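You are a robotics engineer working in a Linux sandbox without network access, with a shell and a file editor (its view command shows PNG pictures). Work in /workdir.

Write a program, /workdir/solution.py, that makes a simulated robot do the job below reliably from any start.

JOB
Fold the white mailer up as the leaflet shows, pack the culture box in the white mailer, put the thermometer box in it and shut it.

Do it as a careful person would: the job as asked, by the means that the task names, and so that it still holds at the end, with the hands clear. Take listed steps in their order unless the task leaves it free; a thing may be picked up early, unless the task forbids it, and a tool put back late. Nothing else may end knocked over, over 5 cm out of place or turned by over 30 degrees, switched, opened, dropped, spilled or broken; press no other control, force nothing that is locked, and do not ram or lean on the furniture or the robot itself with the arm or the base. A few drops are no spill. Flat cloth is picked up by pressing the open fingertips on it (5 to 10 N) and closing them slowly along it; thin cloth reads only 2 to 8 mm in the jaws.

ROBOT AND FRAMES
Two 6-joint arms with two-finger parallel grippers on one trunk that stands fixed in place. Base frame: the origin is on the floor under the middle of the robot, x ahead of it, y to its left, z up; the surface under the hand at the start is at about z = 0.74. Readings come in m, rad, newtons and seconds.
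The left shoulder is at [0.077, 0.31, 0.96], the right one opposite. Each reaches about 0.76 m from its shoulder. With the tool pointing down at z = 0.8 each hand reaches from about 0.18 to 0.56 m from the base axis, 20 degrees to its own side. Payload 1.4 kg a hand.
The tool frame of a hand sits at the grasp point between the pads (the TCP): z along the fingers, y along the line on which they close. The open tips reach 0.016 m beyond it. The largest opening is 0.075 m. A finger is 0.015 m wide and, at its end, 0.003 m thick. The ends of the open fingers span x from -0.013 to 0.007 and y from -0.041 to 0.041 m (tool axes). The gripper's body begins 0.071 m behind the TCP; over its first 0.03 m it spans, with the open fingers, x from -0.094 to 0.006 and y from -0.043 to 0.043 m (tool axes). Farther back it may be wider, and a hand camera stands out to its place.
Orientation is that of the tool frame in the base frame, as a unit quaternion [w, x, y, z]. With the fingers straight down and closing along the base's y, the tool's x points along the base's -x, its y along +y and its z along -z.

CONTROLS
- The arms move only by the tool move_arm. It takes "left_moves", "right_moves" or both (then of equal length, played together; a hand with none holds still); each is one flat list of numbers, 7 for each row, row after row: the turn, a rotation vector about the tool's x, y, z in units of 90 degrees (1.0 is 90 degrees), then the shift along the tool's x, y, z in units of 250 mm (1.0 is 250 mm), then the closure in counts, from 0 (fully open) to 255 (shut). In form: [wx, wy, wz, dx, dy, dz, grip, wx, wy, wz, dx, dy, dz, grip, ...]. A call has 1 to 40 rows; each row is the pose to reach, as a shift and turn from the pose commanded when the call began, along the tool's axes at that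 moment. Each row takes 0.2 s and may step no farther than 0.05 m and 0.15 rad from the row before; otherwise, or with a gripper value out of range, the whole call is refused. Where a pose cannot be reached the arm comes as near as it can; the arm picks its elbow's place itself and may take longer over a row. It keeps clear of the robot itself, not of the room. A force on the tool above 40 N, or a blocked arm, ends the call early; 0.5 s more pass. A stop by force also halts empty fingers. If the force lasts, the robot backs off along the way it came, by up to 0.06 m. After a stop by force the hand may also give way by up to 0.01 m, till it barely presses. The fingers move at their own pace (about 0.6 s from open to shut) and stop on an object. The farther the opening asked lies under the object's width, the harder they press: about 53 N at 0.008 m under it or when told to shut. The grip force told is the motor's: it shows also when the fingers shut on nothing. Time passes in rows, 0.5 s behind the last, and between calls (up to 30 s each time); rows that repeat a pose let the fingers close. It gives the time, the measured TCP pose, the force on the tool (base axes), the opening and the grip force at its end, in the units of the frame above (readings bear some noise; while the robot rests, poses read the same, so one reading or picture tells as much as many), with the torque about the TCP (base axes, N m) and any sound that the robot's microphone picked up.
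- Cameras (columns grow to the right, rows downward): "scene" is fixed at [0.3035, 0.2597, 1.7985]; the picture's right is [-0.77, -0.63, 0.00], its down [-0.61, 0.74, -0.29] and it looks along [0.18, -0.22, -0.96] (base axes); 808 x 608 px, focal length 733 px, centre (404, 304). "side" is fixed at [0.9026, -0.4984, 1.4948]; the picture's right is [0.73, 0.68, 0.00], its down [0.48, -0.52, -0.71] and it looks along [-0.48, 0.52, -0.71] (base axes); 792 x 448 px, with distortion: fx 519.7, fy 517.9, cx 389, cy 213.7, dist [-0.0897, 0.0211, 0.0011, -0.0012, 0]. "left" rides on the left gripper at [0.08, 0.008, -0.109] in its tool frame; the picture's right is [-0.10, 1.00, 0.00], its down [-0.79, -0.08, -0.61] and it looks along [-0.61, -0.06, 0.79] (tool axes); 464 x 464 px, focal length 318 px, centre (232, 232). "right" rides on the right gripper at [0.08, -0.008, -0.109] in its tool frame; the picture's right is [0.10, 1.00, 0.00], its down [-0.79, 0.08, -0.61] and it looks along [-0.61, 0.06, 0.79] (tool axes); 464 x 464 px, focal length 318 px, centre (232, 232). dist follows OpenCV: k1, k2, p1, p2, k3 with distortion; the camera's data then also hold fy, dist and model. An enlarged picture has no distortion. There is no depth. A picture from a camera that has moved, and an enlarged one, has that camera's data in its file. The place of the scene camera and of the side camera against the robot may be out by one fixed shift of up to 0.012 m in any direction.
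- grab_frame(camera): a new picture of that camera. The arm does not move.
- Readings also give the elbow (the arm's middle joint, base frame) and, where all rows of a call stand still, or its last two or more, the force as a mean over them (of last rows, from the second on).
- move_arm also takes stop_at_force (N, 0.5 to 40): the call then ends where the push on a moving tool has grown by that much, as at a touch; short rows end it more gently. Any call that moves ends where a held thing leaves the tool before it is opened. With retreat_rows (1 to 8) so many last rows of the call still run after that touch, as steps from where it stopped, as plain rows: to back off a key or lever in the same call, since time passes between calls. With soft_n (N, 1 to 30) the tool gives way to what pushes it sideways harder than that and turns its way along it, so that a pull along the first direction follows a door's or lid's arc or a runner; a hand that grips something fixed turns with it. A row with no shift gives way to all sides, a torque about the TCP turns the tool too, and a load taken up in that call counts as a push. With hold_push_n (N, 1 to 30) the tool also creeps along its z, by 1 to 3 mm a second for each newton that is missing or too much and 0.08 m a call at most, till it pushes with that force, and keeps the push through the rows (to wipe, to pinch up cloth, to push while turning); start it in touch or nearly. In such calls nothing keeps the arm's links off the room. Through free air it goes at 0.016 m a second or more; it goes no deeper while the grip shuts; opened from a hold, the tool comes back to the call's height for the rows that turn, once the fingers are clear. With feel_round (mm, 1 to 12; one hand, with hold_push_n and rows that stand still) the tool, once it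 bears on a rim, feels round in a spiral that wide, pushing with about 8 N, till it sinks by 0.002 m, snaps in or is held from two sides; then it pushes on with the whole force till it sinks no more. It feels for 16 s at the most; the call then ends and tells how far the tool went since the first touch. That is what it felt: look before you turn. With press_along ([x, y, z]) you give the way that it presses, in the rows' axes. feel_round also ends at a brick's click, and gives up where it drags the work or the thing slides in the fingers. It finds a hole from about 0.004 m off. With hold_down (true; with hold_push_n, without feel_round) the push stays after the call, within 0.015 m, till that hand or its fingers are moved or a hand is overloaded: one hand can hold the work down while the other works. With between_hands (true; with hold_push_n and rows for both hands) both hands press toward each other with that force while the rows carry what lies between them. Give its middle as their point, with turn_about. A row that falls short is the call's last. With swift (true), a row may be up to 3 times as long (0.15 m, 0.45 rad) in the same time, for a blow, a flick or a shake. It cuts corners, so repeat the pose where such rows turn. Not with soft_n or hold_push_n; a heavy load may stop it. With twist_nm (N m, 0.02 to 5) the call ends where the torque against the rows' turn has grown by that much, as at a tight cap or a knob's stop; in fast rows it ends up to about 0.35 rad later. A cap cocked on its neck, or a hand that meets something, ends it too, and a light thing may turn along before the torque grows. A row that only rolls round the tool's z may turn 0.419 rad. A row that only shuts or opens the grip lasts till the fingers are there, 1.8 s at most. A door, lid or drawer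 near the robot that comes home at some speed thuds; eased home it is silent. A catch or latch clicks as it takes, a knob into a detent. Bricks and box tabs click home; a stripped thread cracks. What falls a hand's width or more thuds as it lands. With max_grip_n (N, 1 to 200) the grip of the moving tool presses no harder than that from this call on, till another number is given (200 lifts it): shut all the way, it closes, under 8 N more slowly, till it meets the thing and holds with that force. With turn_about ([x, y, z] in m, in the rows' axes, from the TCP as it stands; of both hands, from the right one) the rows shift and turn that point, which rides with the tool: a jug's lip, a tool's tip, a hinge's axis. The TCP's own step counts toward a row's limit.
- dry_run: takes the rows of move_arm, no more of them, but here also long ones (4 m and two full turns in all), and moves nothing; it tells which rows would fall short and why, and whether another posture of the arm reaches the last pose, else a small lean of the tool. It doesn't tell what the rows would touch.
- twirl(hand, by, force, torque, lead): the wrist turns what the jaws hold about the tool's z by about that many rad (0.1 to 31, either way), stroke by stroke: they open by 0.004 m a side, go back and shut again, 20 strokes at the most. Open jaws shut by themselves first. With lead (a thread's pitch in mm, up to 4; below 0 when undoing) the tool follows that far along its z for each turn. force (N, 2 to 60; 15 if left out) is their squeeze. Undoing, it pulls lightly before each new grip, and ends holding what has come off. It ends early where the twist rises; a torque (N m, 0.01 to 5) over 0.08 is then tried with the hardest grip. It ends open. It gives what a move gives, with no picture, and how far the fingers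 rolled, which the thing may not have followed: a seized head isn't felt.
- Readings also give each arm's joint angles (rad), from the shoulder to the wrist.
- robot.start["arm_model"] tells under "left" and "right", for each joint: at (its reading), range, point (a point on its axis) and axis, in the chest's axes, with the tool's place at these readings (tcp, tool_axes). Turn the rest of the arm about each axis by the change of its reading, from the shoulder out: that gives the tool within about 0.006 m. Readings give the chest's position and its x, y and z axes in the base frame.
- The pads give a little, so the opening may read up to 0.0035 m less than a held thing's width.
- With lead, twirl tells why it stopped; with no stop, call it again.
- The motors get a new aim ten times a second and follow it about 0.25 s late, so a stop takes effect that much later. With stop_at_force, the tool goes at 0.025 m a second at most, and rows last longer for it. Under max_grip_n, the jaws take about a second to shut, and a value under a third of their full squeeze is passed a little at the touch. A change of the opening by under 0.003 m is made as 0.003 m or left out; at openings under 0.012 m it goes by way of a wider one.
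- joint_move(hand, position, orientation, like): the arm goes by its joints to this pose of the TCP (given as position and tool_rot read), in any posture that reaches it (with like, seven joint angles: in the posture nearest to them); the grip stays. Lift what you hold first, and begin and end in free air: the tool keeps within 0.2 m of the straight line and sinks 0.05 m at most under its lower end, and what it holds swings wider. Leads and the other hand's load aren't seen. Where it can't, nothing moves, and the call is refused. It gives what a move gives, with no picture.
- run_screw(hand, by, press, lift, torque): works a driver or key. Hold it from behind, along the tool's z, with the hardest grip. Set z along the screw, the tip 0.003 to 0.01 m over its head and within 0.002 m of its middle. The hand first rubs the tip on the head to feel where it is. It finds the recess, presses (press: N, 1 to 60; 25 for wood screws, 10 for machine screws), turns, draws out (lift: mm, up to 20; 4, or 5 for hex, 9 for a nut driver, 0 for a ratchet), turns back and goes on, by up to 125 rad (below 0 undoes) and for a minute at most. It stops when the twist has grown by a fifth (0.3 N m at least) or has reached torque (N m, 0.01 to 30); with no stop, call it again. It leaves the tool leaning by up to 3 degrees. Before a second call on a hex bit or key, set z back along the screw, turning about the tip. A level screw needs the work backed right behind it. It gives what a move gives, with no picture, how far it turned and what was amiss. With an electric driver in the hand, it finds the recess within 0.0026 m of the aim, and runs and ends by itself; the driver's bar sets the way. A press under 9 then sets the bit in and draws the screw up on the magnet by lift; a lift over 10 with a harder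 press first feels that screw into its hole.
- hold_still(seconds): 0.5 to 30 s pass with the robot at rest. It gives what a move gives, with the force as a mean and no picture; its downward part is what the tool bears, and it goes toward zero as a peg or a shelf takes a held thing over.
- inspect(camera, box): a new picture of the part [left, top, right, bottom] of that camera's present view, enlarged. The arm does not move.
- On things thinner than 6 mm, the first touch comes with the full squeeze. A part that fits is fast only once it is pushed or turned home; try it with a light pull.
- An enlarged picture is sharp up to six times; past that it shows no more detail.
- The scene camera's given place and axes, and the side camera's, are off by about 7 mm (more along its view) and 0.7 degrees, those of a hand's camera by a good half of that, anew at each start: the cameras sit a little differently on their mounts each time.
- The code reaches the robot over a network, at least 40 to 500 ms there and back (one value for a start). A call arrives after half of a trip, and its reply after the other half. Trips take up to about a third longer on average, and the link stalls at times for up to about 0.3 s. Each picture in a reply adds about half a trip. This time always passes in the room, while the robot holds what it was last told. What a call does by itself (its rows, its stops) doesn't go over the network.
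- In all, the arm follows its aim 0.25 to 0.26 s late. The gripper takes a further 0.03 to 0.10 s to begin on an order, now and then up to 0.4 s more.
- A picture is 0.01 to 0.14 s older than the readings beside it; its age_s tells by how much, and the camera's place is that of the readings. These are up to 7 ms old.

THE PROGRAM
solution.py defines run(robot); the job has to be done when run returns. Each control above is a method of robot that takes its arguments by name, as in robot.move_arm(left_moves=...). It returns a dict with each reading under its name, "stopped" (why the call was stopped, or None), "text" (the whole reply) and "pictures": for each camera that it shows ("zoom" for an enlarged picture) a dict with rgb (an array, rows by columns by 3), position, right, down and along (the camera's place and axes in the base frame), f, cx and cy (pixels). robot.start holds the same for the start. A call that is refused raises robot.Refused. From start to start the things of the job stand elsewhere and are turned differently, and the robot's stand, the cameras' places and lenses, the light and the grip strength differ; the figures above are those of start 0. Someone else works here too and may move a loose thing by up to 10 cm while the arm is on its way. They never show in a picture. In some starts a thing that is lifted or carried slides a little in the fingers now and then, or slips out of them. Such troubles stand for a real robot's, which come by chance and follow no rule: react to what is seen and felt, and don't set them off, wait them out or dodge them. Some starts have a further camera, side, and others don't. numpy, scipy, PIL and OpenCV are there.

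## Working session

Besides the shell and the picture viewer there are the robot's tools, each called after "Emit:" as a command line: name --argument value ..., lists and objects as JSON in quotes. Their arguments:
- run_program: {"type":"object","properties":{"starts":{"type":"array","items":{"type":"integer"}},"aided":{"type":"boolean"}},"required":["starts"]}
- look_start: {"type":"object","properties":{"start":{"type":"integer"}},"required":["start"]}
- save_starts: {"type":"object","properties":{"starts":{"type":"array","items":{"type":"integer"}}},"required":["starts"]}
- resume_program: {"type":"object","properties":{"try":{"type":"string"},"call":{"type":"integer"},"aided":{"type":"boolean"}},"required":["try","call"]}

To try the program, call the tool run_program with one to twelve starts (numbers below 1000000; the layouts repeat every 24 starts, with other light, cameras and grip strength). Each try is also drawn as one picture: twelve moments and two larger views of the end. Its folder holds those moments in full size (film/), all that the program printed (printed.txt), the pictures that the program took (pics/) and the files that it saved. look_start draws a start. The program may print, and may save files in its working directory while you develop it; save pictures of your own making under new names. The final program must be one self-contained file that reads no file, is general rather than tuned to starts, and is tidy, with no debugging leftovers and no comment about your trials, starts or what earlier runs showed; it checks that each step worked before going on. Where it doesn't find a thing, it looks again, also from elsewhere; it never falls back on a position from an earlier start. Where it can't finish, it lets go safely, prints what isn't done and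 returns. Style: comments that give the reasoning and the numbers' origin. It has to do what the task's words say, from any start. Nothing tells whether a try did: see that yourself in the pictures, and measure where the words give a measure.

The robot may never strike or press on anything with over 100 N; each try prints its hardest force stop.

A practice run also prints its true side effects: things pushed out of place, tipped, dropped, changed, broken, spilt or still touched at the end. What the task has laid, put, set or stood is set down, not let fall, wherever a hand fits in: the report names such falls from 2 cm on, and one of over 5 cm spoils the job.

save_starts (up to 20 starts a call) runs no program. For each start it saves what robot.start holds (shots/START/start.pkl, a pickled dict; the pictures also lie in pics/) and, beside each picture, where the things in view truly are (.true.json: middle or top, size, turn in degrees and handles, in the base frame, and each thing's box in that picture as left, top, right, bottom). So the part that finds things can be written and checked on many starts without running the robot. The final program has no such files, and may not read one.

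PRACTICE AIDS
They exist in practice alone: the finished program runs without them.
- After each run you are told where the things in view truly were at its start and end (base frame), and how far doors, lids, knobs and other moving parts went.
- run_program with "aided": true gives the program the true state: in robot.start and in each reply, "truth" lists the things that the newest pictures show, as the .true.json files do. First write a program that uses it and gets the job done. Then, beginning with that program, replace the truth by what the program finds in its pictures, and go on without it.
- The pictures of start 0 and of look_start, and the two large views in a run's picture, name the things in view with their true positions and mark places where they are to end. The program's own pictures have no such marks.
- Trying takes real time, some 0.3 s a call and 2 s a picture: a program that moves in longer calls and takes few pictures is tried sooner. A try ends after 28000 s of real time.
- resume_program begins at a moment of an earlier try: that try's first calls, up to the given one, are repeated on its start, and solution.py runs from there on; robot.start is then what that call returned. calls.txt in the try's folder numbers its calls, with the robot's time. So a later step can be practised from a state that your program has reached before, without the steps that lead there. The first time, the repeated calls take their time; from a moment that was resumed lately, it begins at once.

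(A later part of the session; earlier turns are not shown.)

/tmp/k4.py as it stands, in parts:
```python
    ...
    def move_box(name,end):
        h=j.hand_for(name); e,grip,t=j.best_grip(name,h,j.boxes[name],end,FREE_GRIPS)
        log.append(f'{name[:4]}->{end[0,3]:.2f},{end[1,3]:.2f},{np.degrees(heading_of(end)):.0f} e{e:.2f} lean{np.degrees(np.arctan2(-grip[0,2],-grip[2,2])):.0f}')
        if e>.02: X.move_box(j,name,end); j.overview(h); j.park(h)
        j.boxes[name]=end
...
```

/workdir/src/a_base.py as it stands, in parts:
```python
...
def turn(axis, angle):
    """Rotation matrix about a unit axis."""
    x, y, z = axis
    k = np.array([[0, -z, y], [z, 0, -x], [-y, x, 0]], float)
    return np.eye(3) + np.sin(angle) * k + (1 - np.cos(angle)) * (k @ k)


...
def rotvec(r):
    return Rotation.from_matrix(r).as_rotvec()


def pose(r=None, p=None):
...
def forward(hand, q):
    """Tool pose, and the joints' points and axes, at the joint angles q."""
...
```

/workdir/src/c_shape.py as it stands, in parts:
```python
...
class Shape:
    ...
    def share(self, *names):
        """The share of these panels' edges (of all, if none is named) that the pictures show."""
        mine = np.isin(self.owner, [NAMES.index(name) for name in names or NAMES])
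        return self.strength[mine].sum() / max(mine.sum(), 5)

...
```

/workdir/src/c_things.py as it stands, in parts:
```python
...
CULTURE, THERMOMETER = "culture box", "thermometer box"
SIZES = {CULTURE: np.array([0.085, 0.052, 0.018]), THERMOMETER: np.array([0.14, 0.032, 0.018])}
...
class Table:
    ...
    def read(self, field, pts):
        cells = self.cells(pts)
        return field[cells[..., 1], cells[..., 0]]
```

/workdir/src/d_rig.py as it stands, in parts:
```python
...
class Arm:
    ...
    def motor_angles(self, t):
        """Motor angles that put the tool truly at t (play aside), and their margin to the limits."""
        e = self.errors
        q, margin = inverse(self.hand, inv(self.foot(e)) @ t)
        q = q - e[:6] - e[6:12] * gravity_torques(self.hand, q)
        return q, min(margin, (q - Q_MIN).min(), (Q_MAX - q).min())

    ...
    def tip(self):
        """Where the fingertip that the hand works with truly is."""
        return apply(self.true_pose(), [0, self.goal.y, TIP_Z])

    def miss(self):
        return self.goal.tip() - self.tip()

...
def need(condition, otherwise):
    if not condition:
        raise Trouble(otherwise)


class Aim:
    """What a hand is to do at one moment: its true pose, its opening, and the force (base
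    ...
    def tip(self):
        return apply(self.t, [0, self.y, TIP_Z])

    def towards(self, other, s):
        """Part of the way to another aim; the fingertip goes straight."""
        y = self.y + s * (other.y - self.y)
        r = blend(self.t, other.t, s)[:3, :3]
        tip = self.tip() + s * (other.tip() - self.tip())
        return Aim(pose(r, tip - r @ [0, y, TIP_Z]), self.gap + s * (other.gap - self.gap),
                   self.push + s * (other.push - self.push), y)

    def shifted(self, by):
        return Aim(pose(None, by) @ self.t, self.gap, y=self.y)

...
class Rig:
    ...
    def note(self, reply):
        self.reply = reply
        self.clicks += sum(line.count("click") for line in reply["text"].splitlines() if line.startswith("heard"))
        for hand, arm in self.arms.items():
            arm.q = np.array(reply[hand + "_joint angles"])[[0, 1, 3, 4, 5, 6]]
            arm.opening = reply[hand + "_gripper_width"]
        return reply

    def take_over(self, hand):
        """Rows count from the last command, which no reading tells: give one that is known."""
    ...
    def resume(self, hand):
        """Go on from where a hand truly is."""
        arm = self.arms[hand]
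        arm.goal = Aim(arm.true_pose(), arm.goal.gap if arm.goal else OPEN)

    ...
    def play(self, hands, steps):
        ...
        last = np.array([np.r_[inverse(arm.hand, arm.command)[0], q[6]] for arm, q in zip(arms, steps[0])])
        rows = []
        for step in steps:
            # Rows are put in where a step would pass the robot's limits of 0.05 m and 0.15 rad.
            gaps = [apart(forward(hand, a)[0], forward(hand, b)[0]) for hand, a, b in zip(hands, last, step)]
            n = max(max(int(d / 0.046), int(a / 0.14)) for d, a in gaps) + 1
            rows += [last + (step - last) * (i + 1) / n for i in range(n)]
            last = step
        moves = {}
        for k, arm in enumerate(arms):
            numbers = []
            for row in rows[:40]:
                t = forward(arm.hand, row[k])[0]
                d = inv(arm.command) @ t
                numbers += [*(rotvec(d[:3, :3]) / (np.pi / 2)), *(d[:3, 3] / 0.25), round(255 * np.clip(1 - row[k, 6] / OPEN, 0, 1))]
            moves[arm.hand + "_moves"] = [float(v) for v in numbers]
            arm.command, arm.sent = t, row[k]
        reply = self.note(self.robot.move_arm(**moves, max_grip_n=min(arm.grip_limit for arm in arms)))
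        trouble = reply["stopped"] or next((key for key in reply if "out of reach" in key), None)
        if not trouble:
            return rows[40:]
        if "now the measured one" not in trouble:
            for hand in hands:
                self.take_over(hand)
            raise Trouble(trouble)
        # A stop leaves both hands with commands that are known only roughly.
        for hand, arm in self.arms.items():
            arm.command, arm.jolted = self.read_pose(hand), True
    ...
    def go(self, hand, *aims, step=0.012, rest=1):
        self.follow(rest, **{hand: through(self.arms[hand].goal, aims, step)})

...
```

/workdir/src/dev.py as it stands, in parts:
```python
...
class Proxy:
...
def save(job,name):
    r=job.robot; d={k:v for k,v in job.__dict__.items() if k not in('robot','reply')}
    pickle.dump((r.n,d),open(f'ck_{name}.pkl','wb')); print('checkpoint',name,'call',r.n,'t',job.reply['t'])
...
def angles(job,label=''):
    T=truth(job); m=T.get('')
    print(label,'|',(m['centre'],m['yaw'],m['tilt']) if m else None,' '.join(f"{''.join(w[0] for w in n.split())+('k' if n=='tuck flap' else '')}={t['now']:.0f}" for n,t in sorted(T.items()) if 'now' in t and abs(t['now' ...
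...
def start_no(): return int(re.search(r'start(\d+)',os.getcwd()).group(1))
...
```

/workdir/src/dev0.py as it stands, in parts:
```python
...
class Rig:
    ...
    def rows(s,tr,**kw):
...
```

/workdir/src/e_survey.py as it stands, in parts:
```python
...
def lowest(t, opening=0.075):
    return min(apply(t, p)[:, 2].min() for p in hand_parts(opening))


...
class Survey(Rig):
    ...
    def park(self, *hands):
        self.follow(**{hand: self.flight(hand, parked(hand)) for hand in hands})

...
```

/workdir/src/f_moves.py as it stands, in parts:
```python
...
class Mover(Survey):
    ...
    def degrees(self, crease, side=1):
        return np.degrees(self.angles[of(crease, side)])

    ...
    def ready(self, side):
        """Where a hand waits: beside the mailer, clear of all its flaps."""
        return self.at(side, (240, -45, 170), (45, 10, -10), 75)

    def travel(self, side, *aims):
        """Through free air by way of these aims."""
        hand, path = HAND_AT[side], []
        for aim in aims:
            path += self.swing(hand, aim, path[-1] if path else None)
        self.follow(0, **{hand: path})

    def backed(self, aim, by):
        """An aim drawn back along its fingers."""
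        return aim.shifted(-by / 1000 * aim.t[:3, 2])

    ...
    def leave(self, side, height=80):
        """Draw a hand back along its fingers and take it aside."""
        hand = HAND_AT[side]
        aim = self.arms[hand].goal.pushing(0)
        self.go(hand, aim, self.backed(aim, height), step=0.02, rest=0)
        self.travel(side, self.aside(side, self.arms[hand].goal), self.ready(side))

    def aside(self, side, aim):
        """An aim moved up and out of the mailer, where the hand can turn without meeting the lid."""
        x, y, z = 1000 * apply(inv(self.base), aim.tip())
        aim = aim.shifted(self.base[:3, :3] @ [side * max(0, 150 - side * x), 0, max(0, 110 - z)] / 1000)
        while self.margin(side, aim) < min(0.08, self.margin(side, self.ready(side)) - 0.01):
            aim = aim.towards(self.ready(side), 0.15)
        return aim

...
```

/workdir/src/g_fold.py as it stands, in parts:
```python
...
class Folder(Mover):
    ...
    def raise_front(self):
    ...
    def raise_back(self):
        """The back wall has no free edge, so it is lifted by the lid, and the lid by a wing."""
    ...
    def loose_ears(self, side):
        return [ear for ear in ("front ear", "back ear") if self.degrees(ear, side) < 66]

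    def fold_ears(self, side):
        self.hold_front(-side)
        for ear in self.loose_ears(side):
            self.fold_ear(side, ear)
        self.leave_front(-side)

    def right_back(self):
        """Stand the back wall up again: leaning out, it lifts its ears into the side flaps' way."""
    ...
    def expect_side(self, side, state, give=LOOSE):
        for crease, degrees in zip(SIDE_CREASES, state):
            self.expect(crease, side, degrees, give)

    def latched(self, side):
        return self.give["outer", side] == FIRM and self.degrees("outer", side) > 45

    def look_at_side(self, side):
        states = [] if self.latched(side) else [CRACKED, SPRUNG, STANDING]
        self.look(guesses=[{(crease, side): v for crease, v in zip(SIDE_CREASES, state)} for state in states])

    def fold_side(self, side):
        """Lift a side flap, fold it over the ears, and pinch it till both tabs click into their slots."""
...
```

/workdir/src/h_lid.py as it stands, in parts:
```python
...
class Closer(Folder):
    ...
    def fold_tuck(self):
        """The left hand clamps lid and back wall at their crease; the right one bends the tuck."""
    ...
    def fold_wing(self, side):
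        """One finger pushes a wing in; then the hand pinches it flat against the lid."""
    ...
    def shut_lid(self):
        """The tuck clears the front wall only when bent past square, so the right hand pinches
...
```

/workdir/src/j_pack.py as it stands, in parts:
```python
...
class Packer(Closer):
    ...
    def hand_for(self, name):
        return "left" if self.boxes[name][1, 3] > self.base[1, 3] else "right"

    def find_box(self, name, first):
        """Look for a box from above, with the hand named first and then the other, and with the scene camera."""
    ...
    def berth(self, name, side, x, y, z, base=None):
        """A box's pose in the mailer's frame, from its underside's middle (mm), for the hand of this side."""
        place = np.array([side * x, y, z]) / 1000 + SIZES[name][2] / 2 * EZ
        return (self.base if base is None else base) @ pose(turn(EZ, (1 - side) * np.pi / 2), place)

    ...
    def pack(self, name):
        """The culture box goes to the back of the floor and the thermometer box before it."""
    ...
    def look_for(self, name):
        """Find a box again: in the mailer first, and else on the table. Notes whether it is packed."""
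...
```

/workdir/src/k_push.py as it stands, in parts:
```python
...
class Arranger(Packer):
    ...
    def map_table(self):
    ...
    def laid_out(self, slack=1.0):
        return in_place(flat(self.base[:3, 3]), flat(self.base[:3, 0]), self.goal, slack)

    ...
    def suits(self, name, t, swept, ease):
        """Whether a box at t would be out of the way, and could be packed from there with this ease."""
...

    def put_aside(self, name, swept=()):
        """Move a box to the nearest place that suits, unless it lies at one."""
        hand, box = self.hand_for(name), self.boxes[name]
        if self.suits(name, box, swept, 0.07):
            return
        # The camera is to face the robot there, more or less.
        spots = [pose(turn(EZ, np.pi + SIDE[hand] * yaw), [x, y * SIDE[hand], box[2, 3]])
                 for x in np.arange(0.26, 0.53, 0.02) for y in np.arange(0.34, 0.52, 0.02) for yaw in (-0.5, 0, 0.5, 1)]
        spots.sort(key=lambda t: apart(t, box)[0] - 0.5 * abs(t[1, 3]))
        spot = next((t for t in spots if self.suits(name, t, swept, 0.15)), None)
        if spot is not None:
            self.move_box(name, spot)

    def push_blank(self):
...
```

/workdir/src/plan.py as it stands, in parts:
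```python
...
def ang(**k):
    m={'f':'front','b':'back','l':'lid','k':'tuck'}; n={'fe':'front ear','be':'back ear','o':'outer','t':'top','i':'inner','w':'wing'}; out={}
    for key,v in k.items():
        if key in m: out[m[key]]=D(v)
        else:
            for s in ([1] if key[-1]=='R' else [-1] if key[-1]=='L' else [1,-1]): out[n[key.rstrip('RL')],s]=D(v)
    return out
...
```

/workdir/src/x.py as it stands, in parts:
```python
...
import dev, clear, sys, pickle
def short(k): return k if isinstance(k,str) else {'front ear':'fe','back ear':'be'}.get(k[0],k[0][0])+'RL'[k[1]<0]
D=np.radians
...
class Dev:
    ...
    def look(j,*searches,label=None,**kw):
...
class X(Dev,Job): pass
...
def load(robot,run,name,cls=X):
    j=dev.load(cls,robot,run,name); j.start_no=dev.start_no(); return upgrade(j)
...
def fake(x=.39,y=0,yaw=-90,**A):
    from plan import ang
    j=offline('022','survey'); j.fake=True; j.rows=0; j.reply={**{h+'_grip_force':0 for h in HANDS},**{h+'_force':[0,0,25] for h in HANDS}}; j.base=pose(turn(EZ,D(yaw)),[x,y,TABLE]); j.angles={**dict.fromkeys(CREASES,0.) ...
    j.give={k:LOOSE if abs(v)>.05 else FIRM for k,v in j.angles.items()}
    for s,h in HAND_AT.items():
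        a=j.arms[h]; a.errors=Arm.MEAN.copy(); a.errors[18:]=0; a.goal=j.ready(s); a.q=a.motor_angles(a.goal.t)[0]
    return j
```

```bash
cd /workdir && python - <<'E'
def sub(path,old,new):
    s=open(path).read(); assert s.count(old)==1,(path,old,s.count(old)); open(path,'w').write(s.replace(old,new))
sub('src/k_push.py','''    def put_aside(self, name, swept=()):
        """Move a box to the nearest place that suits, unless it lies at one."""
        hand, box = self.hand_for(name), self.boxes[name]
        if self.suits(name, box, swept, 0.07):
            return
''','''    def better_place(self, name, swept):
        """The nearest place that suits a box; None if it lies at one, or if there is none."""
        hand, box = self.hand_for(name), self.boxes[name]
        if self.suits(name, box, swept, 0.07):
            return None
''')
sub('src/k_push.py','''        spot = next((t for t in spots if self.suits(name, t, swept, 0.15)), None)
        if spot is not None:
            self.move_box(name, spot)
''','''        return next((t for t in spots if self.suits(name, t, swept, 0.15)), None)
''')
sub('src/d_rig.py','''        moves = {}
        for k, arm in enumerate(arms):
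            numbers = []
            for row in rows[:40]:
                t = forward(arm.hand, row[k])[0]
                d = inv(arm.command) @ t
                numbers += [*(rotvec(d[:3, :3]) / (np.pi / 2)), *(d[:3, 3] / 0.25), round(255 * np.clip(1 - row[k, 6] / OPEN, 0, 1))]
            moves[arm.hand + "_moves"] = [float(v) for v in numbers]
            arm.command, arm.sent = t, row[k]
        reply = self.note(self.robot.move_arm(**moves, max_grip_n=min(arm.grip_limit for arm in arms)))
''','''        moves = {}
        for k, arm in enumerate(arms):
            numbers = []
            for row in rows[:40]:
                d = inv(arm.command) @ forward(arm.hand, row[k])[0]
                closure = round(255 * np.clip(1 - row[k, 6] / OPEN, 0, 1))
                numbers += [*(rotvec(d[:3, :3]) / (np.pi / 2)), *(d[:3, 3] / 0.25), closure]
            moves[arm.hand + "_moves"] = [float(v) for v in numbers]
        reply = self.note(self.robot.move_arm(**moves, max_grip_n=min(arm.grip_limit for arm in arms)))
        for arm, sent in zip(arms, rows[:40][-1]):
            arm.command, arm.sent = forward(arm.hand, sent)[0], sent
''')
E
cat > src/l_job.py <<'E'
from k_push import *


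# ------------------------------------------------------------------ the job
class Job(Arranger):
    """The steps in their order; each is checked in pictures, and repeated if it has not worked."""

    def __init__(self, robot):
        super().__init__(robot)
        self.shut = False

    def withdraw(self, hand):
        """Stop pushing, set down what the hand carries, open it, and draw it back from the work."""
        arm = self.arms[hand]
        self.resume(hand)
        while arm.carrying and arm.opening > 0.02 and arm.miss()[2] > -0.006 and arm.goal.tip()[2] > TABLE + 0.012:
            self.go(hand, arm.goal.shifted(-0.008 * EZ), rest=2)
        arm.carrying, arm.grip_limit = False, 200
        self.go(hand, Aim(arm.goal.t, min(OPEN, arm.opening + 0.02)))
        if self.degrees("front") < 10:
            self.go(hand, self.backed(arm.goal, 70 * (lowest(arm.goal.t) < TABLE + 0.05)), step=0.02, rest=0)
            self.park(hand)
        elif lowest(arm.goal.t) < TABLE + 0.14:
            self.leave(SIDE_OF[hand], 70)
        else:
            self.travel(SIDE_OF[hand], self.aside(SIDE_OF[hand], arm.goal), self.ready(SIDE_OF[hand]))

    def let_go(self):
        """After a mishap the hand that works goes first, and the one that holds the work down last."""
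        for hand in sorted(HANDS, key=lambda hand: np.linalg.norm(self.arms[hand].goal.push)):
            for _ in range(3):
                try:
                    self.withdraw(hand)
                    break
                except (Trouble, self.robot.Refused):
                    self.take_over(hand)

    def attempt(self, what, action):
        """Whether an action went through without a mishap."""
        try:
            action()
            return True
        except (Trouble, self.robot.Refused) as trouble:
            print("While %s: %s" % (what, trouble))
            self.let_go()
            return False

    def step(self, what, done, work, check, tries=3, enough=None):
        """Work and check till a step is done. If it never is, the job goes on only if that is enough."""
        for _ in range(tries):
            if done():
                return
            self.attempt(what, work)
            need(self.attempt(what, check) or self.attempt(what, check), "the outcome of %s cannot be seen" % what)
        need((enough or done)(), "%s did not come right in %d tries" % (what, tries))

    def put_aside(self, name, swept=()):
        self.step("moving the %s aside" % name, lambda: self.better_place(name, swept) is None,
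                  lambda: self.move_box(name, self.better_place(name, swept)),
                  lambda: (self.find_box(name, self.hand_for(name)), self.park(self.hand_for(name))), enough=lambda: True)

    def lay_out(self):
        self.map_table()
        swept = self.swept()
        for name in SIZES:
            self.put_aside(name, swept)
        self.step("laying the blank out", self.laid_out, self.push_blank, self.find_blank, 16, lambda: self.laid_out(2))
        for side in HAND_AT:
            self.travel(side, self.ready(side))
        self.look()

    def fold_walls(self):
        def ears(ear):
            return [((ear, side), -60, 20) for side in HAND_AT]

        self.step("raising the front wall", lambda: self.degrees("front") > 79, self.raise_front,
                  lambda: self.look(("front", 0, 110), *ears("front ear")), enough=lambda: self.degrees("front") > 70)
        self.step("raising the back wall", lambda: self.degrees("back") > 79, self.raise_back,
                  lambda: self.look(("back", 0, 110), ("lid", -20, 40), (("wing", 1), 0, 45), *ears("back ear")),
                  enough=lambda: self.degrees("back") > 70)

    def fold_in_ears(self):
        for side in HAND_AT:
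            self.step("folding the ears in", lambda: not self.loose_ears(side), lambda: self.fold_ears(side),
                      lambda: self.look((("front ear", side), -50, 110), (("back ear", side), -50, 110)))

    def fold_sides(self):
        def work():
            if self.degrees("back") < 81:
                self.right_back()
                self.look()
            self.fold_side(side)

        for side in HAND_AT:
            self.step("folding a side wall", lambda: self.latched(side), work, lambda: self.look_at_side(side))

    def pack_box(self, name):
        def work():
            self.put_aside(name)
            self.pack(name)

        self.step("packing the " + name, lambda: name in self.packed, work, lambda: (self.look_for(name), self.look()), 4)

    def fold_flaps(self):
        self.step("folding the tuck", lambda: self.degrees("tuck") > 50, self.fold_tuck, lambda: self.look(("tuck", 0, 100)))
        for side in HAND_AT:
            self.step("folding a wing", lambda: self.degrees("wing", side) > 84, lambda: self.fold_wing(side),
                      lambda: self.look((("wing", side), 0, 120)))

    def look_at_lid(self):
        """A lid that has not caught springs back to about 55 degrees, with the tuck in plain view."""
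        shape = self.look(("lid", 30, 92), guesses=[{"lid": 55, "tuck": tuck} for tuck in (55, 66, 97)])
        self.shut = self.degrees("lid") > 84 and shape.share() > 0.75

    def close(self):
        self.step("shutting the lid", lambda: self.shut, self.shut_lid, self.look_at_lid, 4)
        self.park(*HANDS)

    def stages(self):
        return [("finding the blank", self.survey), ("laying the work out", self.lay_out),
                ("raising the front and back walls", self.fold_walls), ("folding the ears in", self.fold_in_ears),
                ("folding the side walls", self.fold_sides), ("packing the culture box", lambda: self.pack_box(CULTURE)),
                ("packing the thermometer box", lambda: self.pack_box(THERMOMETER)),
                ("folding the tuck and the wings", self.fold_flaps), ("shutting the lid", self.close)]


def run(robot):
    job = Job(robot)
    stages = job.stages()
    for k, (_, stage) in enumerate(stages):
        try:
            stage()
        except (Trouble, robot.Refused) as trouble:
            job.let_go()
            print("Stopped: %s. Not done: %s." % (trouble, ", ".join(name for name, _ in stages[k:])))
            return
    print("The mailer is folded, packed and shut.")
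E
cat >> src/x.py <<'E'
KEYS=['survey','laid','walls','ears','sides','cult','therm','flaps','shut']
def stages(j,first=None,last='shut'):
    """run the stages after checkpoint `first` up to `last`, saving checkpoints"""
    import time,traceback
    j.__dict__.setdefault('shut',False); a=KEYS.index(first)+1 if first in KEYS else KEYS.index(first[1:]) if first else 0
    for key,(name,stage) in list(zip(KEYS,j.stages()))[a:KEYS.index(last)+1]:
        try: stage()
        except (Trouble,j.robot.Refused) as t:
            print('STOPPED in',name,':',t,[f'{f.name}:{f.lineno}' for f in traceback.extract_tb(t.__traceback__)][1:]); j.let_go(); return False
        dev.save(j,key)
    return True
def fresh(robot):
    j=X(dev.Proxy(robot)); j.start_no=dev.start_no(); return j
E
cat > solution.py <<'E'
import sys; sys.path.insert(0,'/workdir/src')
from x import *
def run(robot):
    j=load(robot,'061','survey')
    stages(j,'survey','walls')
E
python -c "import sys; sys.path.insert(0,'src'); import x"
```

```text
(no output)
```

Emit:
resume_program --try "061_start0" --call 51 --aided true

```text
start 0: the program ran to its end; ended at 610 s after 276 calls; force stops 1, the hardest at 40 N; side effects: none; picture: runs/063_start0/film.png
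truly, at the start (base frame, m): white mailer middle [0.52, -0.041, 0.741], turned 46.0 degrees; culture box middle [0.578, 0.298, 0.749], turned -119.0 degrees; white mailer inside top [0.517, -0.038, 0.743], turned 46.0 degrees; thermometer box middle [0.333, -0.321, 0.749], turned -74.0 degrees; white mailer left inner wall middle [0.378, -0.188, 0.741], turned to 0.0 degrees (shut 90.0, open 0.0); white mailer left wall top middle [0.402, -0.163, 0.741], turned to 0.0 degrees (shut 90.0, open 0.0); white mailer left outer wall middle [0.426, -0.138, 0.741], turned to 0.0 degrees (shut 90.0, open 0.0); white mailer left back ear middle [0.365, -0.069, 0.741], turned to 0.0 degrees (shut 90.0, open 0.0); white mailer left front ear middle [0.498, -0.196, 0.741], turned to -0.0 degrees (shut 90.0, open 0.0); white mailer left lid wing middle [0.306, 0.004, 0.741], turned to 0.0 degrees (shut 90.0, open 0.0); white mailer back wall middle [0.453, 0.024, 0.741], turned to -0.0 degrees (shut 90.0, open 0.0); white mailer front wall middle [0.587, -0.105, 0.741], turned to 0.0 degrees (shut 90.0, open 0.0); white mailer lid middle [0.387, 0.087, 0.741], turned to -0.0 degrees (shut 90.0, open 0.0); white mailer tuck flap middle [0.324, 0.148, 0.741], turned to -0.0 degrees (shut 90.0, open 0.0); white mailer right back ear middle [0.542, 0.115, 0.741], turned to 0.0 degrees (shut 90.0, open 0.0); white mailer right outer wall middle [0.613, 0.057, 0.741], turned to 0.0 degrees (shut 90.0, open 0.0)
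truly, at the end (base frame, m): white mailer middle [0.414, 0.0, 0.741], turned -86.0 degrees; culture box middle [0.534, 0.362, 0.749], turned 151.0 degrees; white mailer inside top [0.418, 0.0, 0.743], turned -86.0 degrees; thermometer box middle [0.361, -0.392, 0.749], turned -1.0 degrees; white mailer right inner wall middle [0.429, -0.204, 0.742], turned to -0.0 degrees (shut 90.0, open 0.0); white mailer left inner wall middle [0.399, 0.204, 0.742], turned to 0.0 degrees (shut 90.0, open 0.0); white mailer right front ear middle [0.343, -0.128, 0.77], turned to -35.4 degrees (shut 90.0, open 0.0); white mailer left front ear middle [0.325, 0.116, 0.77], turned to -35.3 degrees (shut 90.0, open 0.0); white mailer right wall top middle [0.427, -0.169, 0.742], turned to -0.1 degrees (shut 90.0, open 0.0); white mailer left wall top middle [0.401, 0.169, 0.742], turned to 0.0 degrees (shut 90.0, open 0.0); white mailer right outer wall middle [0.424, -0.135, 0.742], turned to 0.1 degrees (shut 90.0, open 0.0); white mailer left outer wall middle [0.404, 0.135, 0.742], turned to 0.1 degrees (shut 90.0, open 0.0); white mailer right back ear middle [0.515, -0.12, 0.742], turned to 0.1 degrees (shut 90.0, open 0.0); white mailer left back ear middle [0.496, 0.134, 0.742], turned to 0.1 degrees (shut 90.0, open 0.0); white mailer front wall middle [0.349, -0.005, 0.773], turned to 83.9 degrees (shut 90.0, open 0.0); white mailer right lid wing middle [0.607, -0.099, 0.751], turned to 23.6 degrees (shut 90.0, open 0.0)
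truly, parts that move: white mailer left inner wall turns from 90 (shut) to 0 (open) degrees: 0 at the start, 0 to 0 on the way, 0 at the end; white mailer left wall top turns from 90 (shut) to 0 (open) degrees: 0 at the start, 0 to 0 on the way, 0 at the end; white mailer left outer wall turns from 90 (shut) to 0 (open) degrees: 0 at the start, 0 to 0.1 on the way, 0.1 at the end; white mailer left back ear turns from 90 (shut) to 0 (open) degrees: 0 at the start, 0 to 0.1 on the way, 0.1 at the end; white mailer left front ear turns from 90 (shut) to 0 (open) degrees: -0 at the start, -71.4 to -0 on the way, -35.3 at the end; white mailer left lid wing turns from 90 (shut) to 0 (open) degrees: 0 at the start, 0 to 0 on the way, 0 at the end; white mailer back wall turns from 90 (shut) to 0 (open) degrees: -0 at the start, -0.1 to -0 on the way, 0 at the end; white mailer front wall turns from 90 (shut) to 0 (open) degrees: 0 at the start, 0 to 159.7 on the way, 83.9 at the end
5 2.6 3.4] w 0.0 41.0
slid 4.0 r [  85.1 -102.2   -0.1] miss [ 3.1  3.9 -0.1] F [2.7 3.6 2.4] w 0.0 40.4
slid 4.0 r [  84.8 -102.1   -0.1] miss [ 2.8  3.9 -0.1] F [3.6 2.2 3. ] w 0.0 40.6
  push r k9 82/2 -> 0.404,-0.058,-78.1 err 5,-6,-0.3
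down r [252.8  -0.2  -0.9] miss [ 0.9 -0.2 -0.9] F [-1.6  0.3  5.8] w 0.0 40.8
slid 1.5 r [237.6  -6.2  -0.3] miss [14.   8.8 -0.3] F [3.9 4.5 4.3] w 0.0 41.1
slid 3.3 r [196.5 -38.2  -0.4] miss [ 4.6  1.9 -0.4] F [2.6 3.7 2.2] w 0.0 40.7
slid 3.9 r [177.  -49.9   0. ] miss [1.7 1.5 0. ] F [3.  3.9 3.1] w 0.0 40.7
slid 4.0 r [177.  -50.7  -0.3] miss [ 1.7  0.7 -0.3] F [2.4 4.4 2.6] w 0.0 41.1
  push r k23 82/1 -> 0.395,-0.004,-87.3 err 8,-4,2.0
down r [191.7  73.1   0.2] miss [ 0.8 -1.9  0.2] F [2.4 1.1 6.9] w 0.0 39.6
slid 1.5 r [191.3  58.5  -0.6] miss [ 2.1 10.5 -0.6] F [0.9 4.8 1.6] w 0.0 39.1
slid 2.6 r [190.8  55.7  -0.3] miss [ 1.6  7.7 -0.3] F [-0.1  4.2  3.8] w 0.0 39.2
slid 3.4 r [190.8  55.7  -0.3] miss [ 1.6  7.6 -0.3] F [1.  4.7 3. ] w 0.0 39.1
  push r k31 15/1 -> 0.390,-0.002,-89.8 err 1,-1,-0.0
look 11 | 0.99 moved 0,-0,0.0 
checkpoint laid call 214 t 395.2
call 223 STOPPED stopped in row 14 (right hand): the force on the tool passed its limit at 40 N (the readings are from after the stop); the commanded pose is now the measured one
While raising the front wall: stopped in row 14 (right hand): the force on the tool passed its limit at 40 N (the readings are from after the stop); the commanded pose is now the measured one
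!! reach -0.02 ('right', 3) of 4 call 228
!! reach -0.0 ('right', 0) of 15 call 229
look 12 | 0.98 moved 0,2,0.3 front=10 feR=-12 feL=-14
look 13 | 0.99 moved 2,9,3.8 front=84 feR=-35 feL=-36
rolled r [ 87.8 192.8  -7.3] miss [  8.8  -4.2 -10.3] F [-2.   3.  23.7] w 48.3 0.1
look 14 | 0.99 moved -2,-1,0.5 wR=10
While raising the back wall: the wing's crease has not broken
look 15 | 0.98 moved 0,0,0.0 
!! reach 0.04 ('right', 12) of 13 call 293
rolled r [ 91.8 192.2  -1.9] miss [12.8 -4.8 -4.9] F [-0.1 -1.6 24.7] w 49.3 9.3
look 16 | 0.98 moved 1,1,-0.0 wR=24
!! reach -0.23 ('right', 13) of 14 call 303
While raising the back wall: the right hand cannot reach [ 0.6 -0.2  0.8]
look 17 | 0.99 moved 0,1,-0.0 
!! reach -0.24 ('right', 13) of 14 call 315
While raising the back wall: the right hand cannot reach [ 0.6 -0.2  0.8]
look 18 | 0.98 moved 0,1,-0.0 
STOPPED in raising the front and back walls : raising the back wall did not come right in 3 tries ['fold_walls:78', 'step:55', 'need:113']
```

```bash
cd /workdir && grep -v '^slid\|^down' runs/063*/printed.txt | cut -c1-200 | head -50; grep -A8 -m2 '^down' runs/063*/printed.txt | cut -c1-120
```

```text
  box 1 cultu left 304 1.00 at 0.566,0.297,61 M[286.7 191.9]
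  box 2 therm right 376 1.00 at 0.325,-0.326,107 M[-331.6  -60.1]
  box 3 cultu left 296 1.00 at 0.564,0.303,62 M[289.8 197.1]
gripped l [289.3 196.9   7.8] miss [-0.6 -0.2 -0.2] F [-1.6  2.3  1.2] w 50.8 11.7
  box 4 cultu held 168 1.00 slid [ 1.7  0.3 -0.4] tilt 1
  box 5 cultu held 176 1.00 slid [0.1 0.  0. ] tilt 0
set down l [302.5 267.8   8.2] miss [ 0.3  0.8 -0.1] F [-2.1  1.2  2.2] w 50.8 11.4
  box 6 cultu left 296 1.00 at 0.521,0.360,152 M[302.1 267.8]
  box 7 therm right 292 1.00 at 0.325,-0.326,107 M[-331.3  -59.7]
gripped r [-333.1  -59.4    8.6] miss [-1.7  0.3  0.6] F [ 2.2 -0.6  0.2] w 31.1 13.0
  box 8 therm held 200 1.00 slid [-2.3 -0.2 -2.4] tilt 0
  box 9 therm held 196 1.00 slid [0.2 0.1 0.1] tilt -0
set down r [-364.4 -129.2    8.7] miss [-1.3  5.4 -1.5] F [0.8 2.  7.7] w 31.1 13.2
  box 10 therm right 368 1.00 at 0.354,-0.397,0 M[-363.2 -129.6]
  push r k65 195/6 -> 0.447,0.001,15.4 err 19,8,-0.3
  push l k49 195/5 -> 0.443,-0.171,-3.0 err -9,1,-3.0
  push r k11 195/4 -> 0.345,-0.142,-30.9 err 17,10,3.0
  push r k86 160/3 -> 0.429,-0.200,-52.1 err -27,-10,-5.5
  push r k2 32/3 -> 0.448,-0.180,-52.1 err 0,-5,1.0
  push r k19 105/2 -> 0.409,-0.113,-66.1 err 3,-3,-0.7
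  push r k9 82/2 -> 0.404,-0.058,-78.1 err 5,-6,-0.3
  push r k23 82/1 -> 0.395,-0.004,-87.3 err 8,-4,2.0
  push r k31 15/1 -> 0.390,-0.002,-89.8 err 1,-1,-0.0
look 11 | 0.99 moved 0,-0,0.0 
checkpoint laid call 214 t 395.2
call 223 STOPPED stopped in row 14 (right hand): the force on the tool passed its limit at 40 N (the readings are from after the stop); the commanded pose is now the measured one
While raising the front wall: stopped in row 14 (right hand): the force on the tool passed its limit at 40 N (the readings are from after the stop); the commanded pose is now the measured one
!! reach -0.02 ('right', 3) of 4 call 228
!! reach -0.0 ('right', 0) of 15 call 229
look 12 | 0.98 moved 0,2,0.3 front=10 feR=-12 feL=-14
look 13 | 0.99 moved 2,9,3.8 front=84 feR=-35 feL=-36
rolled r [ 87.8 192.8  -7.3] miss [  8.8  -4.2 -10.3] F [-2.   3.  23.7] w 48.3 0.1
look 14 | 0.99 moved -2,-1,0.5 wR=10
While raising the back wall: the wing's crease has not broken
look 15 | 0.98 moved 0,0,0.0 
!! reach 0.04 ('right', 12) of 13 call 293
rolled r [ 91.8 192.2  -1.9] miss [12.8 -4.8 -4.9] F [-0.1 -1.6 24.7] w 49.3 9.3
look 16 | 0.98 moved 1,1,-0.0 wR=24
!! reach -0.23 ('right', 13) of 14 call 303
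While raising the back wall: the right hand cannot reach [ 0.6 -0.2  0.8]
look 17 | 0.99 moved 0,1,-0.0 
!! reach -0.24 ('right', 13) of 14 call 315
While raising the back wall: the right hand cannot reach [ 0.6 -0.2  0.8]
look 18 | 0.98 moved 0,1,-0.0 
STOPPED in raising the front and back walls : raising the back wall did not come right in 3 tries ['fold_walls:78', 'step:55', 'need:113']
down r [-191.9  -76.2   -0.3] miss [-1.  -1.3 -0.3] F [ 1.4 -2.  10.3] w 0.0 34.0
slid 1.5 r [-198.   -52.    -0.1] miss [ 1.2 -9.2 -0.1] F [ 2.9 -3.7  2.4] w 0.0 33.9
slid 2.5 r [-213.8   -8.2   -0.1] miss [-1.4 -3.5 -0.1] F [ 2.2 -3.   3. ] w 0.0 34.5
slid 2.9 r [-221.2   30.8   -0. ] miss [ 0.4 -6.7 -0. ] F [ 2.9 -3.9  2.5] w 0.0 34.4
slid 3.7 r [-224.1   86.     0.1] miss [1.7 0.9 0.1] F [ 1.3 -4.3  3.5] w 0.0 34.7
slid 3.6 r [-221.4  130.4    0.3] miss [3.  2.5 0.3] F [ 2.  -3.9  2.7] w 0.0 34.6
  push r k65 195/6 -> 0.447,0.001,15.4 err 19,8,-0.3
down l [ 43.  317.6   1. ] miss [-2.  -1.4  1. ] F [1.  1.8 8.5] w 0.0 40.7
slid 1.5 l [ 51.1 288.4   1. ] miss [-0.8  2.3  1. ] F [-3.9  3.3  3.7] w 0.0 41.1
slid 1.9 l [ 64.7 247.    1.2] miss [ 1.9 -0.4  1.2] F [-3.  4.  4.] w 0.0 41.1
slid 1.9 l [ 75.6 206.8   1.1] miss [3.6 1.4 1.1] F [-3.1  4.1  3.4] w 0.0 41.1
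slid 2.1 l [ 83.1 156.7   0.8] miss [ 3.9 -1.6  0.8] F [-2.5  3.1  3.4] w 0.0 40.7
slid 1.9 l [ 87.  116.    0.4] miss [3.7 0.  0.4] F [-3.3  5.   3.4] w 0.0 40.8
  push l k49 195/5 -> 0.443,-0.171,-3.0 err -9,1,-3.0
down r [172.  -91.6  -0.7] miss [-2.9  0.4 -0.7] F [-0.7 -0.5  8. ] w 0.0 40.6
slid 1.5 r [158.8 -98.9  -0.6] miss [14.9  4.4 -0.6] F [-1.5  1.9  3.8] w 0.0 40.8
```

View /workdir/runs/063_start0/film.png

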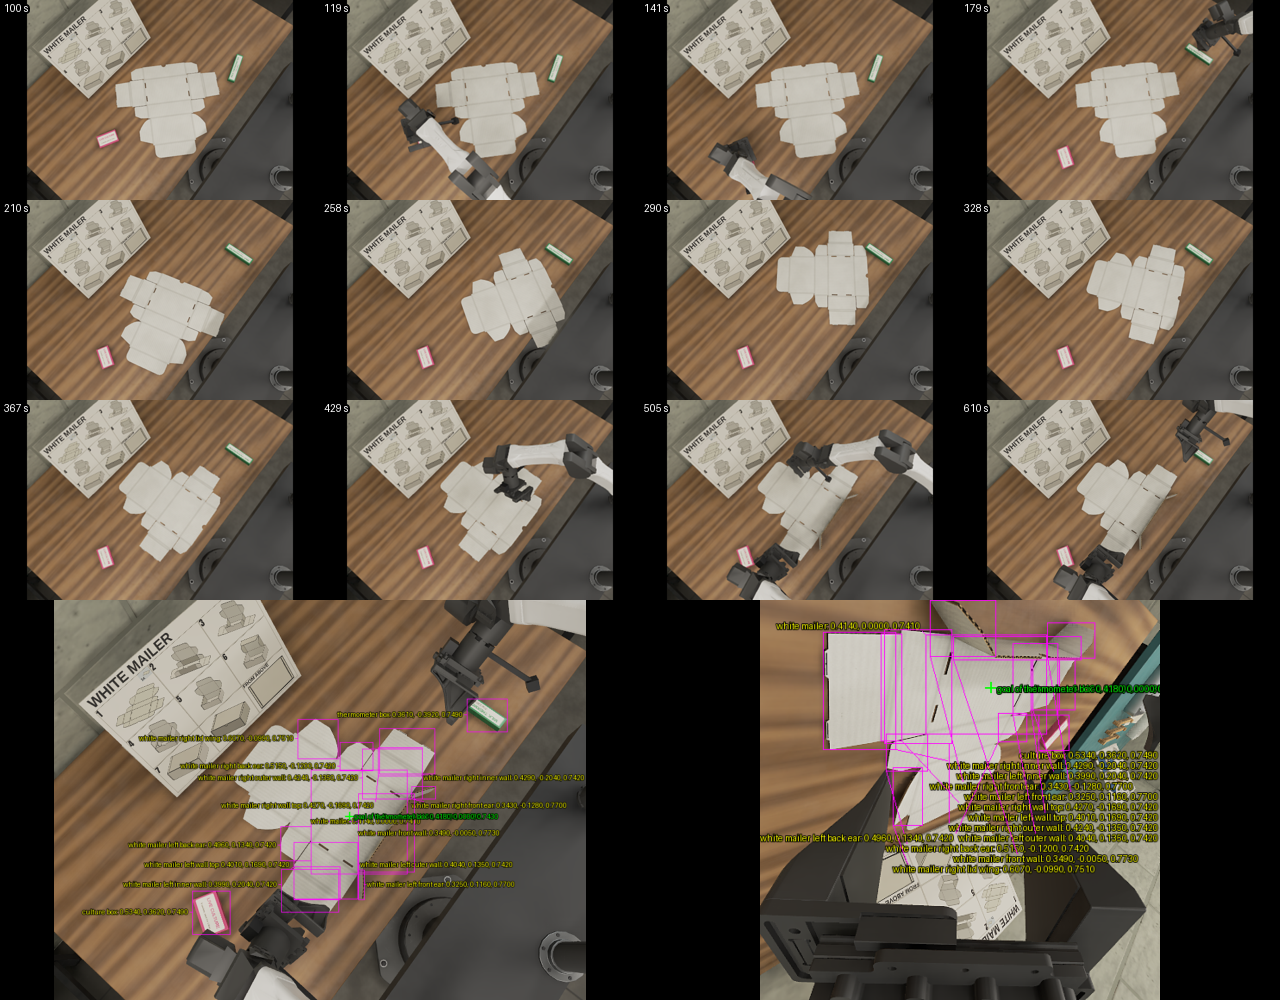

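```bash
cd /workdir && cat /tmp/k1.py; python - <<'E'
import pickle,glob,sys
sys.path.insert(0,'src')
from x import *
np.set_printoptions(precision=0,suppress=True,linewidth=200)
for f in sorted(glob.glob('runs/*/ck_survey.pkl'))[-6:]:
    n,d=pickle.load(open(f,'rb'))
    for h,a in d['arms'].items(): print(f[5:16],h[0],a.errors[:6]*1000,a.errors[18:]*1000)
E
```

```text
import sys; sys.path.insert(0,'/workdir/src'); sys.path.insert(0,'/workdir')
from plan import *
j=fake(.385); j.raise_front(); j.flush('front'); j.raise_back(); j.flush('back'); j.angles.update(ang(fe=-40,be=-15)); j.fold_ears(1); j.fold_ears(-1); j.flush('ears'); j.right_back(); j.flush('wall')
for s in (1,-1): j.fold_side(s); j.expect_side(s,LATCHED,FIRM); j.flush('side')
j.fold_tuck(); j.flush('tuck'); j.fold_wing(1); j.fold_wing(-1); j.flush('wings'); j.shut_lid(); j.flush('lid')
L=np.concatenate(j.low)*1000
for y in range(-160,320,40):
    m=(L[:,1]>=y)&(L[:,1]<y+40)
    if m.any(): print(y,L[m,0].min().round(),L[m,0].max().round(),end=' | ')
print(j.rows)
009_start12 l [  2.   5.  -3.  31.   6. -36.] [  2. -11.  -1.  10.   3.  -2.]
009_start12 r [ -2.   0.  -0. -45.  -9. -29.] [-0. -8. -1. -8.  4.  1.]
022_start12 l [  2.   2.  -2.  32.   5. -36.] [  3. -11.  -1.  10.   3.  -2.]
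022_start12 r [ -2.   1.  -2. -45.  -9. -29.] [-0. -9. -1. -8.  4.  1.]
058_start36 l [  3.   3.  -3.  31.   5. -36.] [  3. -10.  -2.  10. -16.  -2.]
058_start36 r [ -5.  -3.  -3. -45.  -8. -27.] [ -0.  -7.  -3. -10. -14.   1.]
058_start60 l [ -3.   1.  -6.  31.   5. -37.] [  3. -10.   2.  -7.  -1.  -2.]
058_start60 r [  2.  -2.  -2. -44.  -9. -28.] [ -1.  -8.   1. -21.   0.   1.]
061_start0/ l [-16.   4.  -8. -54. -39. -38.] [  1. -12.   9. -29.  -8.   2.]
061_start0/ r [ 4.  9. -3. -8. -3.  5.] [  1. -16.   3. -11.  -8.   0.]
```

```bash
cd /workdir && cat > /tmp/k5.py <<'E'
import sys; sys.path.insert(0,'/workdir/src'); sys.path.insert(0,'/workdir')
from plan import *
import collections
class F(X):
    def follow(j,rest=1,**paths):
        f=sys._getframe(1); names=[]
        while f and f.f_code.co_name!='<module>':
            if f.f_code.co_name not in('follow','go','arrive','travel','sweep','<lambda>'): names.append(f.f_code.co_name)
            f=f.f_back
        for h,p in paths.items():
            a=j.arms[h]; key='.'.join(names[::-1][1:3])+' '+h[0]
            for aim in p[::2]+p[-1:]:
                q,m=a.motor_angles(aim.t); lim=np.minimum(q-Q_MIN,Q_MAX-q); who=str(lim.argmin()+1) if lim.min()<m+.03 else 'e'
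                T[key][col]=min(T[key].get(col,(9,'')),(m,who))
            a.goal=p[-1].towards(p[-1],0); a.q=a.motor_angles(a.goal.t)[0]; a.opening=max(a.goal.gap,abs(a.goal.y)/.522)
    def flush(j,l=''): pass
T=collections.defaultdict(dict)
cols=[(.33,0,0),(.345,0,0),(.36,0,0),(.375,0,0),(.39,0,0),(.405,0,0),(.42,0,0),(.375,.03,0),(.375,-.03,0),(.375,0,6),(.375,0,-6)]
def chain(j):
    j.raise_front(); j.raise_back(); j.angles.update(ang(fe=-40,be=-15)); j.fold_ears(1); j.fold_ears(-1); j.right_back()
    for s in (1,-1): j.fold_side(s); j.expect_side(s,LATCHED,FIRM)
    j.boxes={CULTURE:pose(turn(EZ,D(151)),[.42,.42,.749]),THERMOMETER:pose(turn(EZ,D(180)),[.4,-.4,.749])}
    try:
        j.pack(CULTURE); j.boxes[CULTURE]=j.berth(CULTURE,-1,30,29,3); j.pack(THERMOMETER)
    except Trouble as t: print(col,t)
    j.fold_tuck(); j.fold_wing(1); j.fold_wing(-1); j.shut_lid()
for col in cols:
    j=fake(col[0],col[1],-90+col[2]); j.__class__=F; chain(j)
print(' '*28,*[f'{c[0]*1000:.0f},{c[1]*1000:.0f},{c[2]}'.rjust(8) for c in cols])
for k,v in T.items():
    if min(m for m,_ in v.values())<.12: print(k.ljust(28),*[(f'{v[c][0]:.2f}{v[c][1]}' if c in v and v[c][0]<.2 else '').rjust(8) for c in cols])
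E
python /tmp/k5.py
```

```text
                              330,0,0  345,0,0  360,0,0  375,0,0  390,0,0  405,0,0  420,0,0 375,30,0 375,-30,0  375,0,6 375,0,-6
raise_front.crack r                                                 0.184    0.114    0.034                      0.134         
raise_back.crack r                                                           0.15e    0.03e    0.17e                           
raise_back r                                                                 0.14e   -0.01e             0.185    0.05e         
fold_tuck l                                                                                    0.026                      0.016
fold_tuck.leave l                                                                              0.026                      0.016
fold_wing r                                                                                             0.086    0.086         
fold_wing l                                                                                    0.116                      0.084
shut_lid r                                                                   0.144    0.054                      0.164         
```

```bash
cd /workdir && grep -H -A1 '^rolled' runs/0[3-6]*/printed.txt | cut -c1-170 | sed 's/printed.txt//; s/runs.//' | grep -v '^--' | tail -50; sed -n '215,226p' runs/063*/calls.txt | tr '\n' ';'
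```

```text
030_start12/:rolled fw=82.7 bw=0.0 @0.394,0.005,-90 r [121.   56.5  -4.1] miss [ 4.   4.5 -7.1] F [-1.5  5.6 14.2] w 43.3 0.0
030_start12/-back cracked | ([0.394, 0.005, 0.741], -90.0, 0) fw=83 lfe=-23 rfe=-23
031_start12/:rolled fw=82.7 bw=0.0 @0.395,0.005,-90 r [121.8  57.   -4.3] miss [ 4.8  5.  -7.3] F [-1.3  5.2 12.3] w 43.3 0.1
031_start12/:rolled fw=82.7 bw=0.0 @0.395,0.005,-90 | ([0.395, 0.005, 0.742], -90.0, 0) fw=83 lfe=-23 rfe=-23
033_start12/:rolled bw=-0.0 l=0.0 rlw=42.7 @0.397,0.004,-90 r [ 88.3 194.   -2.6] miss [ 9.3 -3.  -5.6] F [ 1.1 -3.  25. ] w 50.3 6.1
033_start12/-raise_back38 | 0.98 moved 0,-0,0.1 front=82 feR=-23 wR=17 feL=-23
035_start12/:rolled row=-0.1 rwt=0.4 riw=34.9 @0.396,0.006,-92 r [169.6 -14.9   2.3] miss [ 2.1 -4.9 -0.7] F [ 0.3 -1.9 26.1] w 58.9 5.2
035_start12/-fold_side96 | 0.93 moved 1,-0,0.1 front=74 back=60 iR=13 feR=96 beR=91 wR=18 feL=96 beL=95
037_start12/:rolled fw=47.8 rfe=0.0 @0.396,0.006,-90 r [ 73.2 -54.   -0.8] miss [ 3.2 -3.  -3.8] F [ 0.4 -2.  21.7] w 58.5 7.1
037_start12/-raise_front15 | 0.99 moved -0,1,0.1 front=19
037_start12/:rolled bw=-0.0 l=0.0 rbe=0.1 fw=? @0.397,0.005,-89 r [ 84.6 195.   -3.4] miss [ 5.6 -2.  -6.4] F [ 1.  -2.4 24.2] w 52.3 1.5
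037_start12/-raise_back41 | 0.98 moved -0,-0,0.0 front=89 feR=-41 wR=18 feL=-41
038_start12/:rolled  @0.403,0.003,-90 r [164.5 -11.4   0.3] miss [-3.  -1.4 -2.7] F [-0.1 -1.3 25.3] w 52.3 0.0
038_start12/-fold_side111 | 0.95 moved 1,-0,0.1 front=79 back=71 tR=-7(0!) iR=7(0!) feR=87 beR=85 wR=19 feL=88 beL=83
039_start12/:rolled riw=36.3 rwt=0.2 @0.403,0.001,-90 r [174.5  -6.5   3. ] miss [ 7.  -1.5 -0. ] F [ 0.6 -0.2 25.9] w 57.3 6.0
039_start12/-fold_side113 | 0.94 moved 3,0,0.2 front=90 back=83 iR=13 feR=83 beR=85 wR=18 feL=88 beL=84 wL=9
040_start12/:rolled  @0.403,0.001,-90 r [174.5  -6.6   3.1] miss [ 7.  -1.6  0.1] F [ 1.1 -2.5 26.5] w 57.3 6.0
040_start12/-fold_side113 | 0.94 moved 3,0,0.2 front=90 back=83 iR=14 feR=84 beR=85 wR=18 feL=88 beL=84 wL=9
041_start12/:rolled row=-0.1 rwt=9.2 riw=28.9 @0.403,0.002,-90 r [166.6  -6.3   2.6] miss [ 5.1 -1.3 -0.4] F [ 1.3  0.6 23.8] w 63.2 7.7
041_start12/-fold_side113 | 0.93 moved 1,1,-0.4 front=89 back=84 tR=11(0!) iR=-3(8!) feR=87 beR=85 wR=18 feL=88 beL=84 wL=9
045_start12/:rolled row=-0.1 rwt=0.2 riw=37.4 @0.403,0.001,-90 r [173.6  -6.4   2.8] miss [ 6.6 -1.4 -0.2] F [ 1.1 -1.3 25.5] w 57.3 5.1
045_start12/-fold_side113 | 0.94 moved 3,0,0.2 front=90 back=84 iR=14 feR=86 beR=85 wR=18 feL=88 beL=84 wL=9
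045_start12/:rolled low=-0.1 lwt=0.2 liw=38.1 @0.404,0.004,-90 l [-172.3   -8.     1.5] miss [-5.3 -3.  -1.5] F [-0.6  2.  22. ] w 57.7 8.8
045_start12/-fold_side113 | 0.87 moved -2,2,0.3 front=88 back=86 oR=90 tR=62(70!) iR=107 feR=81(90!) beR=85(90!) wR=18 iL=14 feL=87 beL=84 wL=9
047_start12/:rolled rwt=0.6 riw=37.7 @0.403,0.001,-90 r [172.4  -6.8   3.6] miss [ 5.4 -1.8  0.6] F [ 1.2 -1.5 26.5] w 59.3 4.7
047_start12/-fold_side113 | 0.94 moved 3,1,-0.2 front=90 back=84 iR=13 feR=87 beR=85 wR=18 feL=88 beL=84 wL=9
047_start12/:rolled lwt=0.1 liw=37.5 @0.405,0.004,-91 l [-171.    -7.7    1.1] miss [-4.  -2.7 -1.9] F [ 0.  -1.2 24.7] w 57.3 11.2
047_start12/-fold_side113 | 0.87 moved -2,0,-0.1 front=89 back=88 oR=89 tR=67(80!) iR=96 feR=87 beR=87 wR=18 iL=14 feL=87 beL=84 wL=9
048_start12/:rolled rwt=0.1 riw=37.2 @0.401,0.004,-89 r [173.2  -7.7   3.2] miss [ 6.2 -2.7  0.2] F [ 0.3 -1.7 26.4] w 57.7 6.1
048_start12/-fold_side126 | 0.92 moved 3,0,0.1 front=90 back=84 iR=14 feR=85 beR=84 wR=18 feL=90 beL=85
048_start12/:rolled lwt=-0.0 liw=37.8 @0.403,0.006,-89 l [-172.5   -8.1    1.3] miss [-5.5 -3.1 -1.7] F [-0.4 -0.1 24. ] w 55.8 12.8
048_start12/-fold_side126 | 0.87 moved -2,0,-0.1 front=90 back=88 oR=89 tR=67(81!) iR=96 feR=88 beR=87 wR=18 tL=-13(-1!) iL=27(11!) feL=90 beL=85
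063_start0/:rolled r [ 87.8 192.8  -7.3] miss [  8.8  -4.2 -10.3] F [-2.   3.  23.7] w 48.3 0.1
063_start0/-look 14 | 0.99 moved -2,-1,0.5 wR=10
063_start0/:rolled r [ 91.8 192.2  -1.9] miss [12.8 -4.8 -4.9] F [-0.1 -1.6 24.7] w 49.3 9.3
063_start0/-look 16 | 0.98 moved 1,1,-0.0 wR=24
215 400.1 s move_arm;216 401.6 s move_arm;217 402.9 s move_arm;218 404.1 s move_arm;219 406.1 s move_arm;220 407.5 s move_arm;221 413.9 s move_arm;222 416.9 s move_arm;223 420.3 s move_arm;224 421.3 s move_arm;225 422.1 s move_arm;226 426.8 s move_arm;
```

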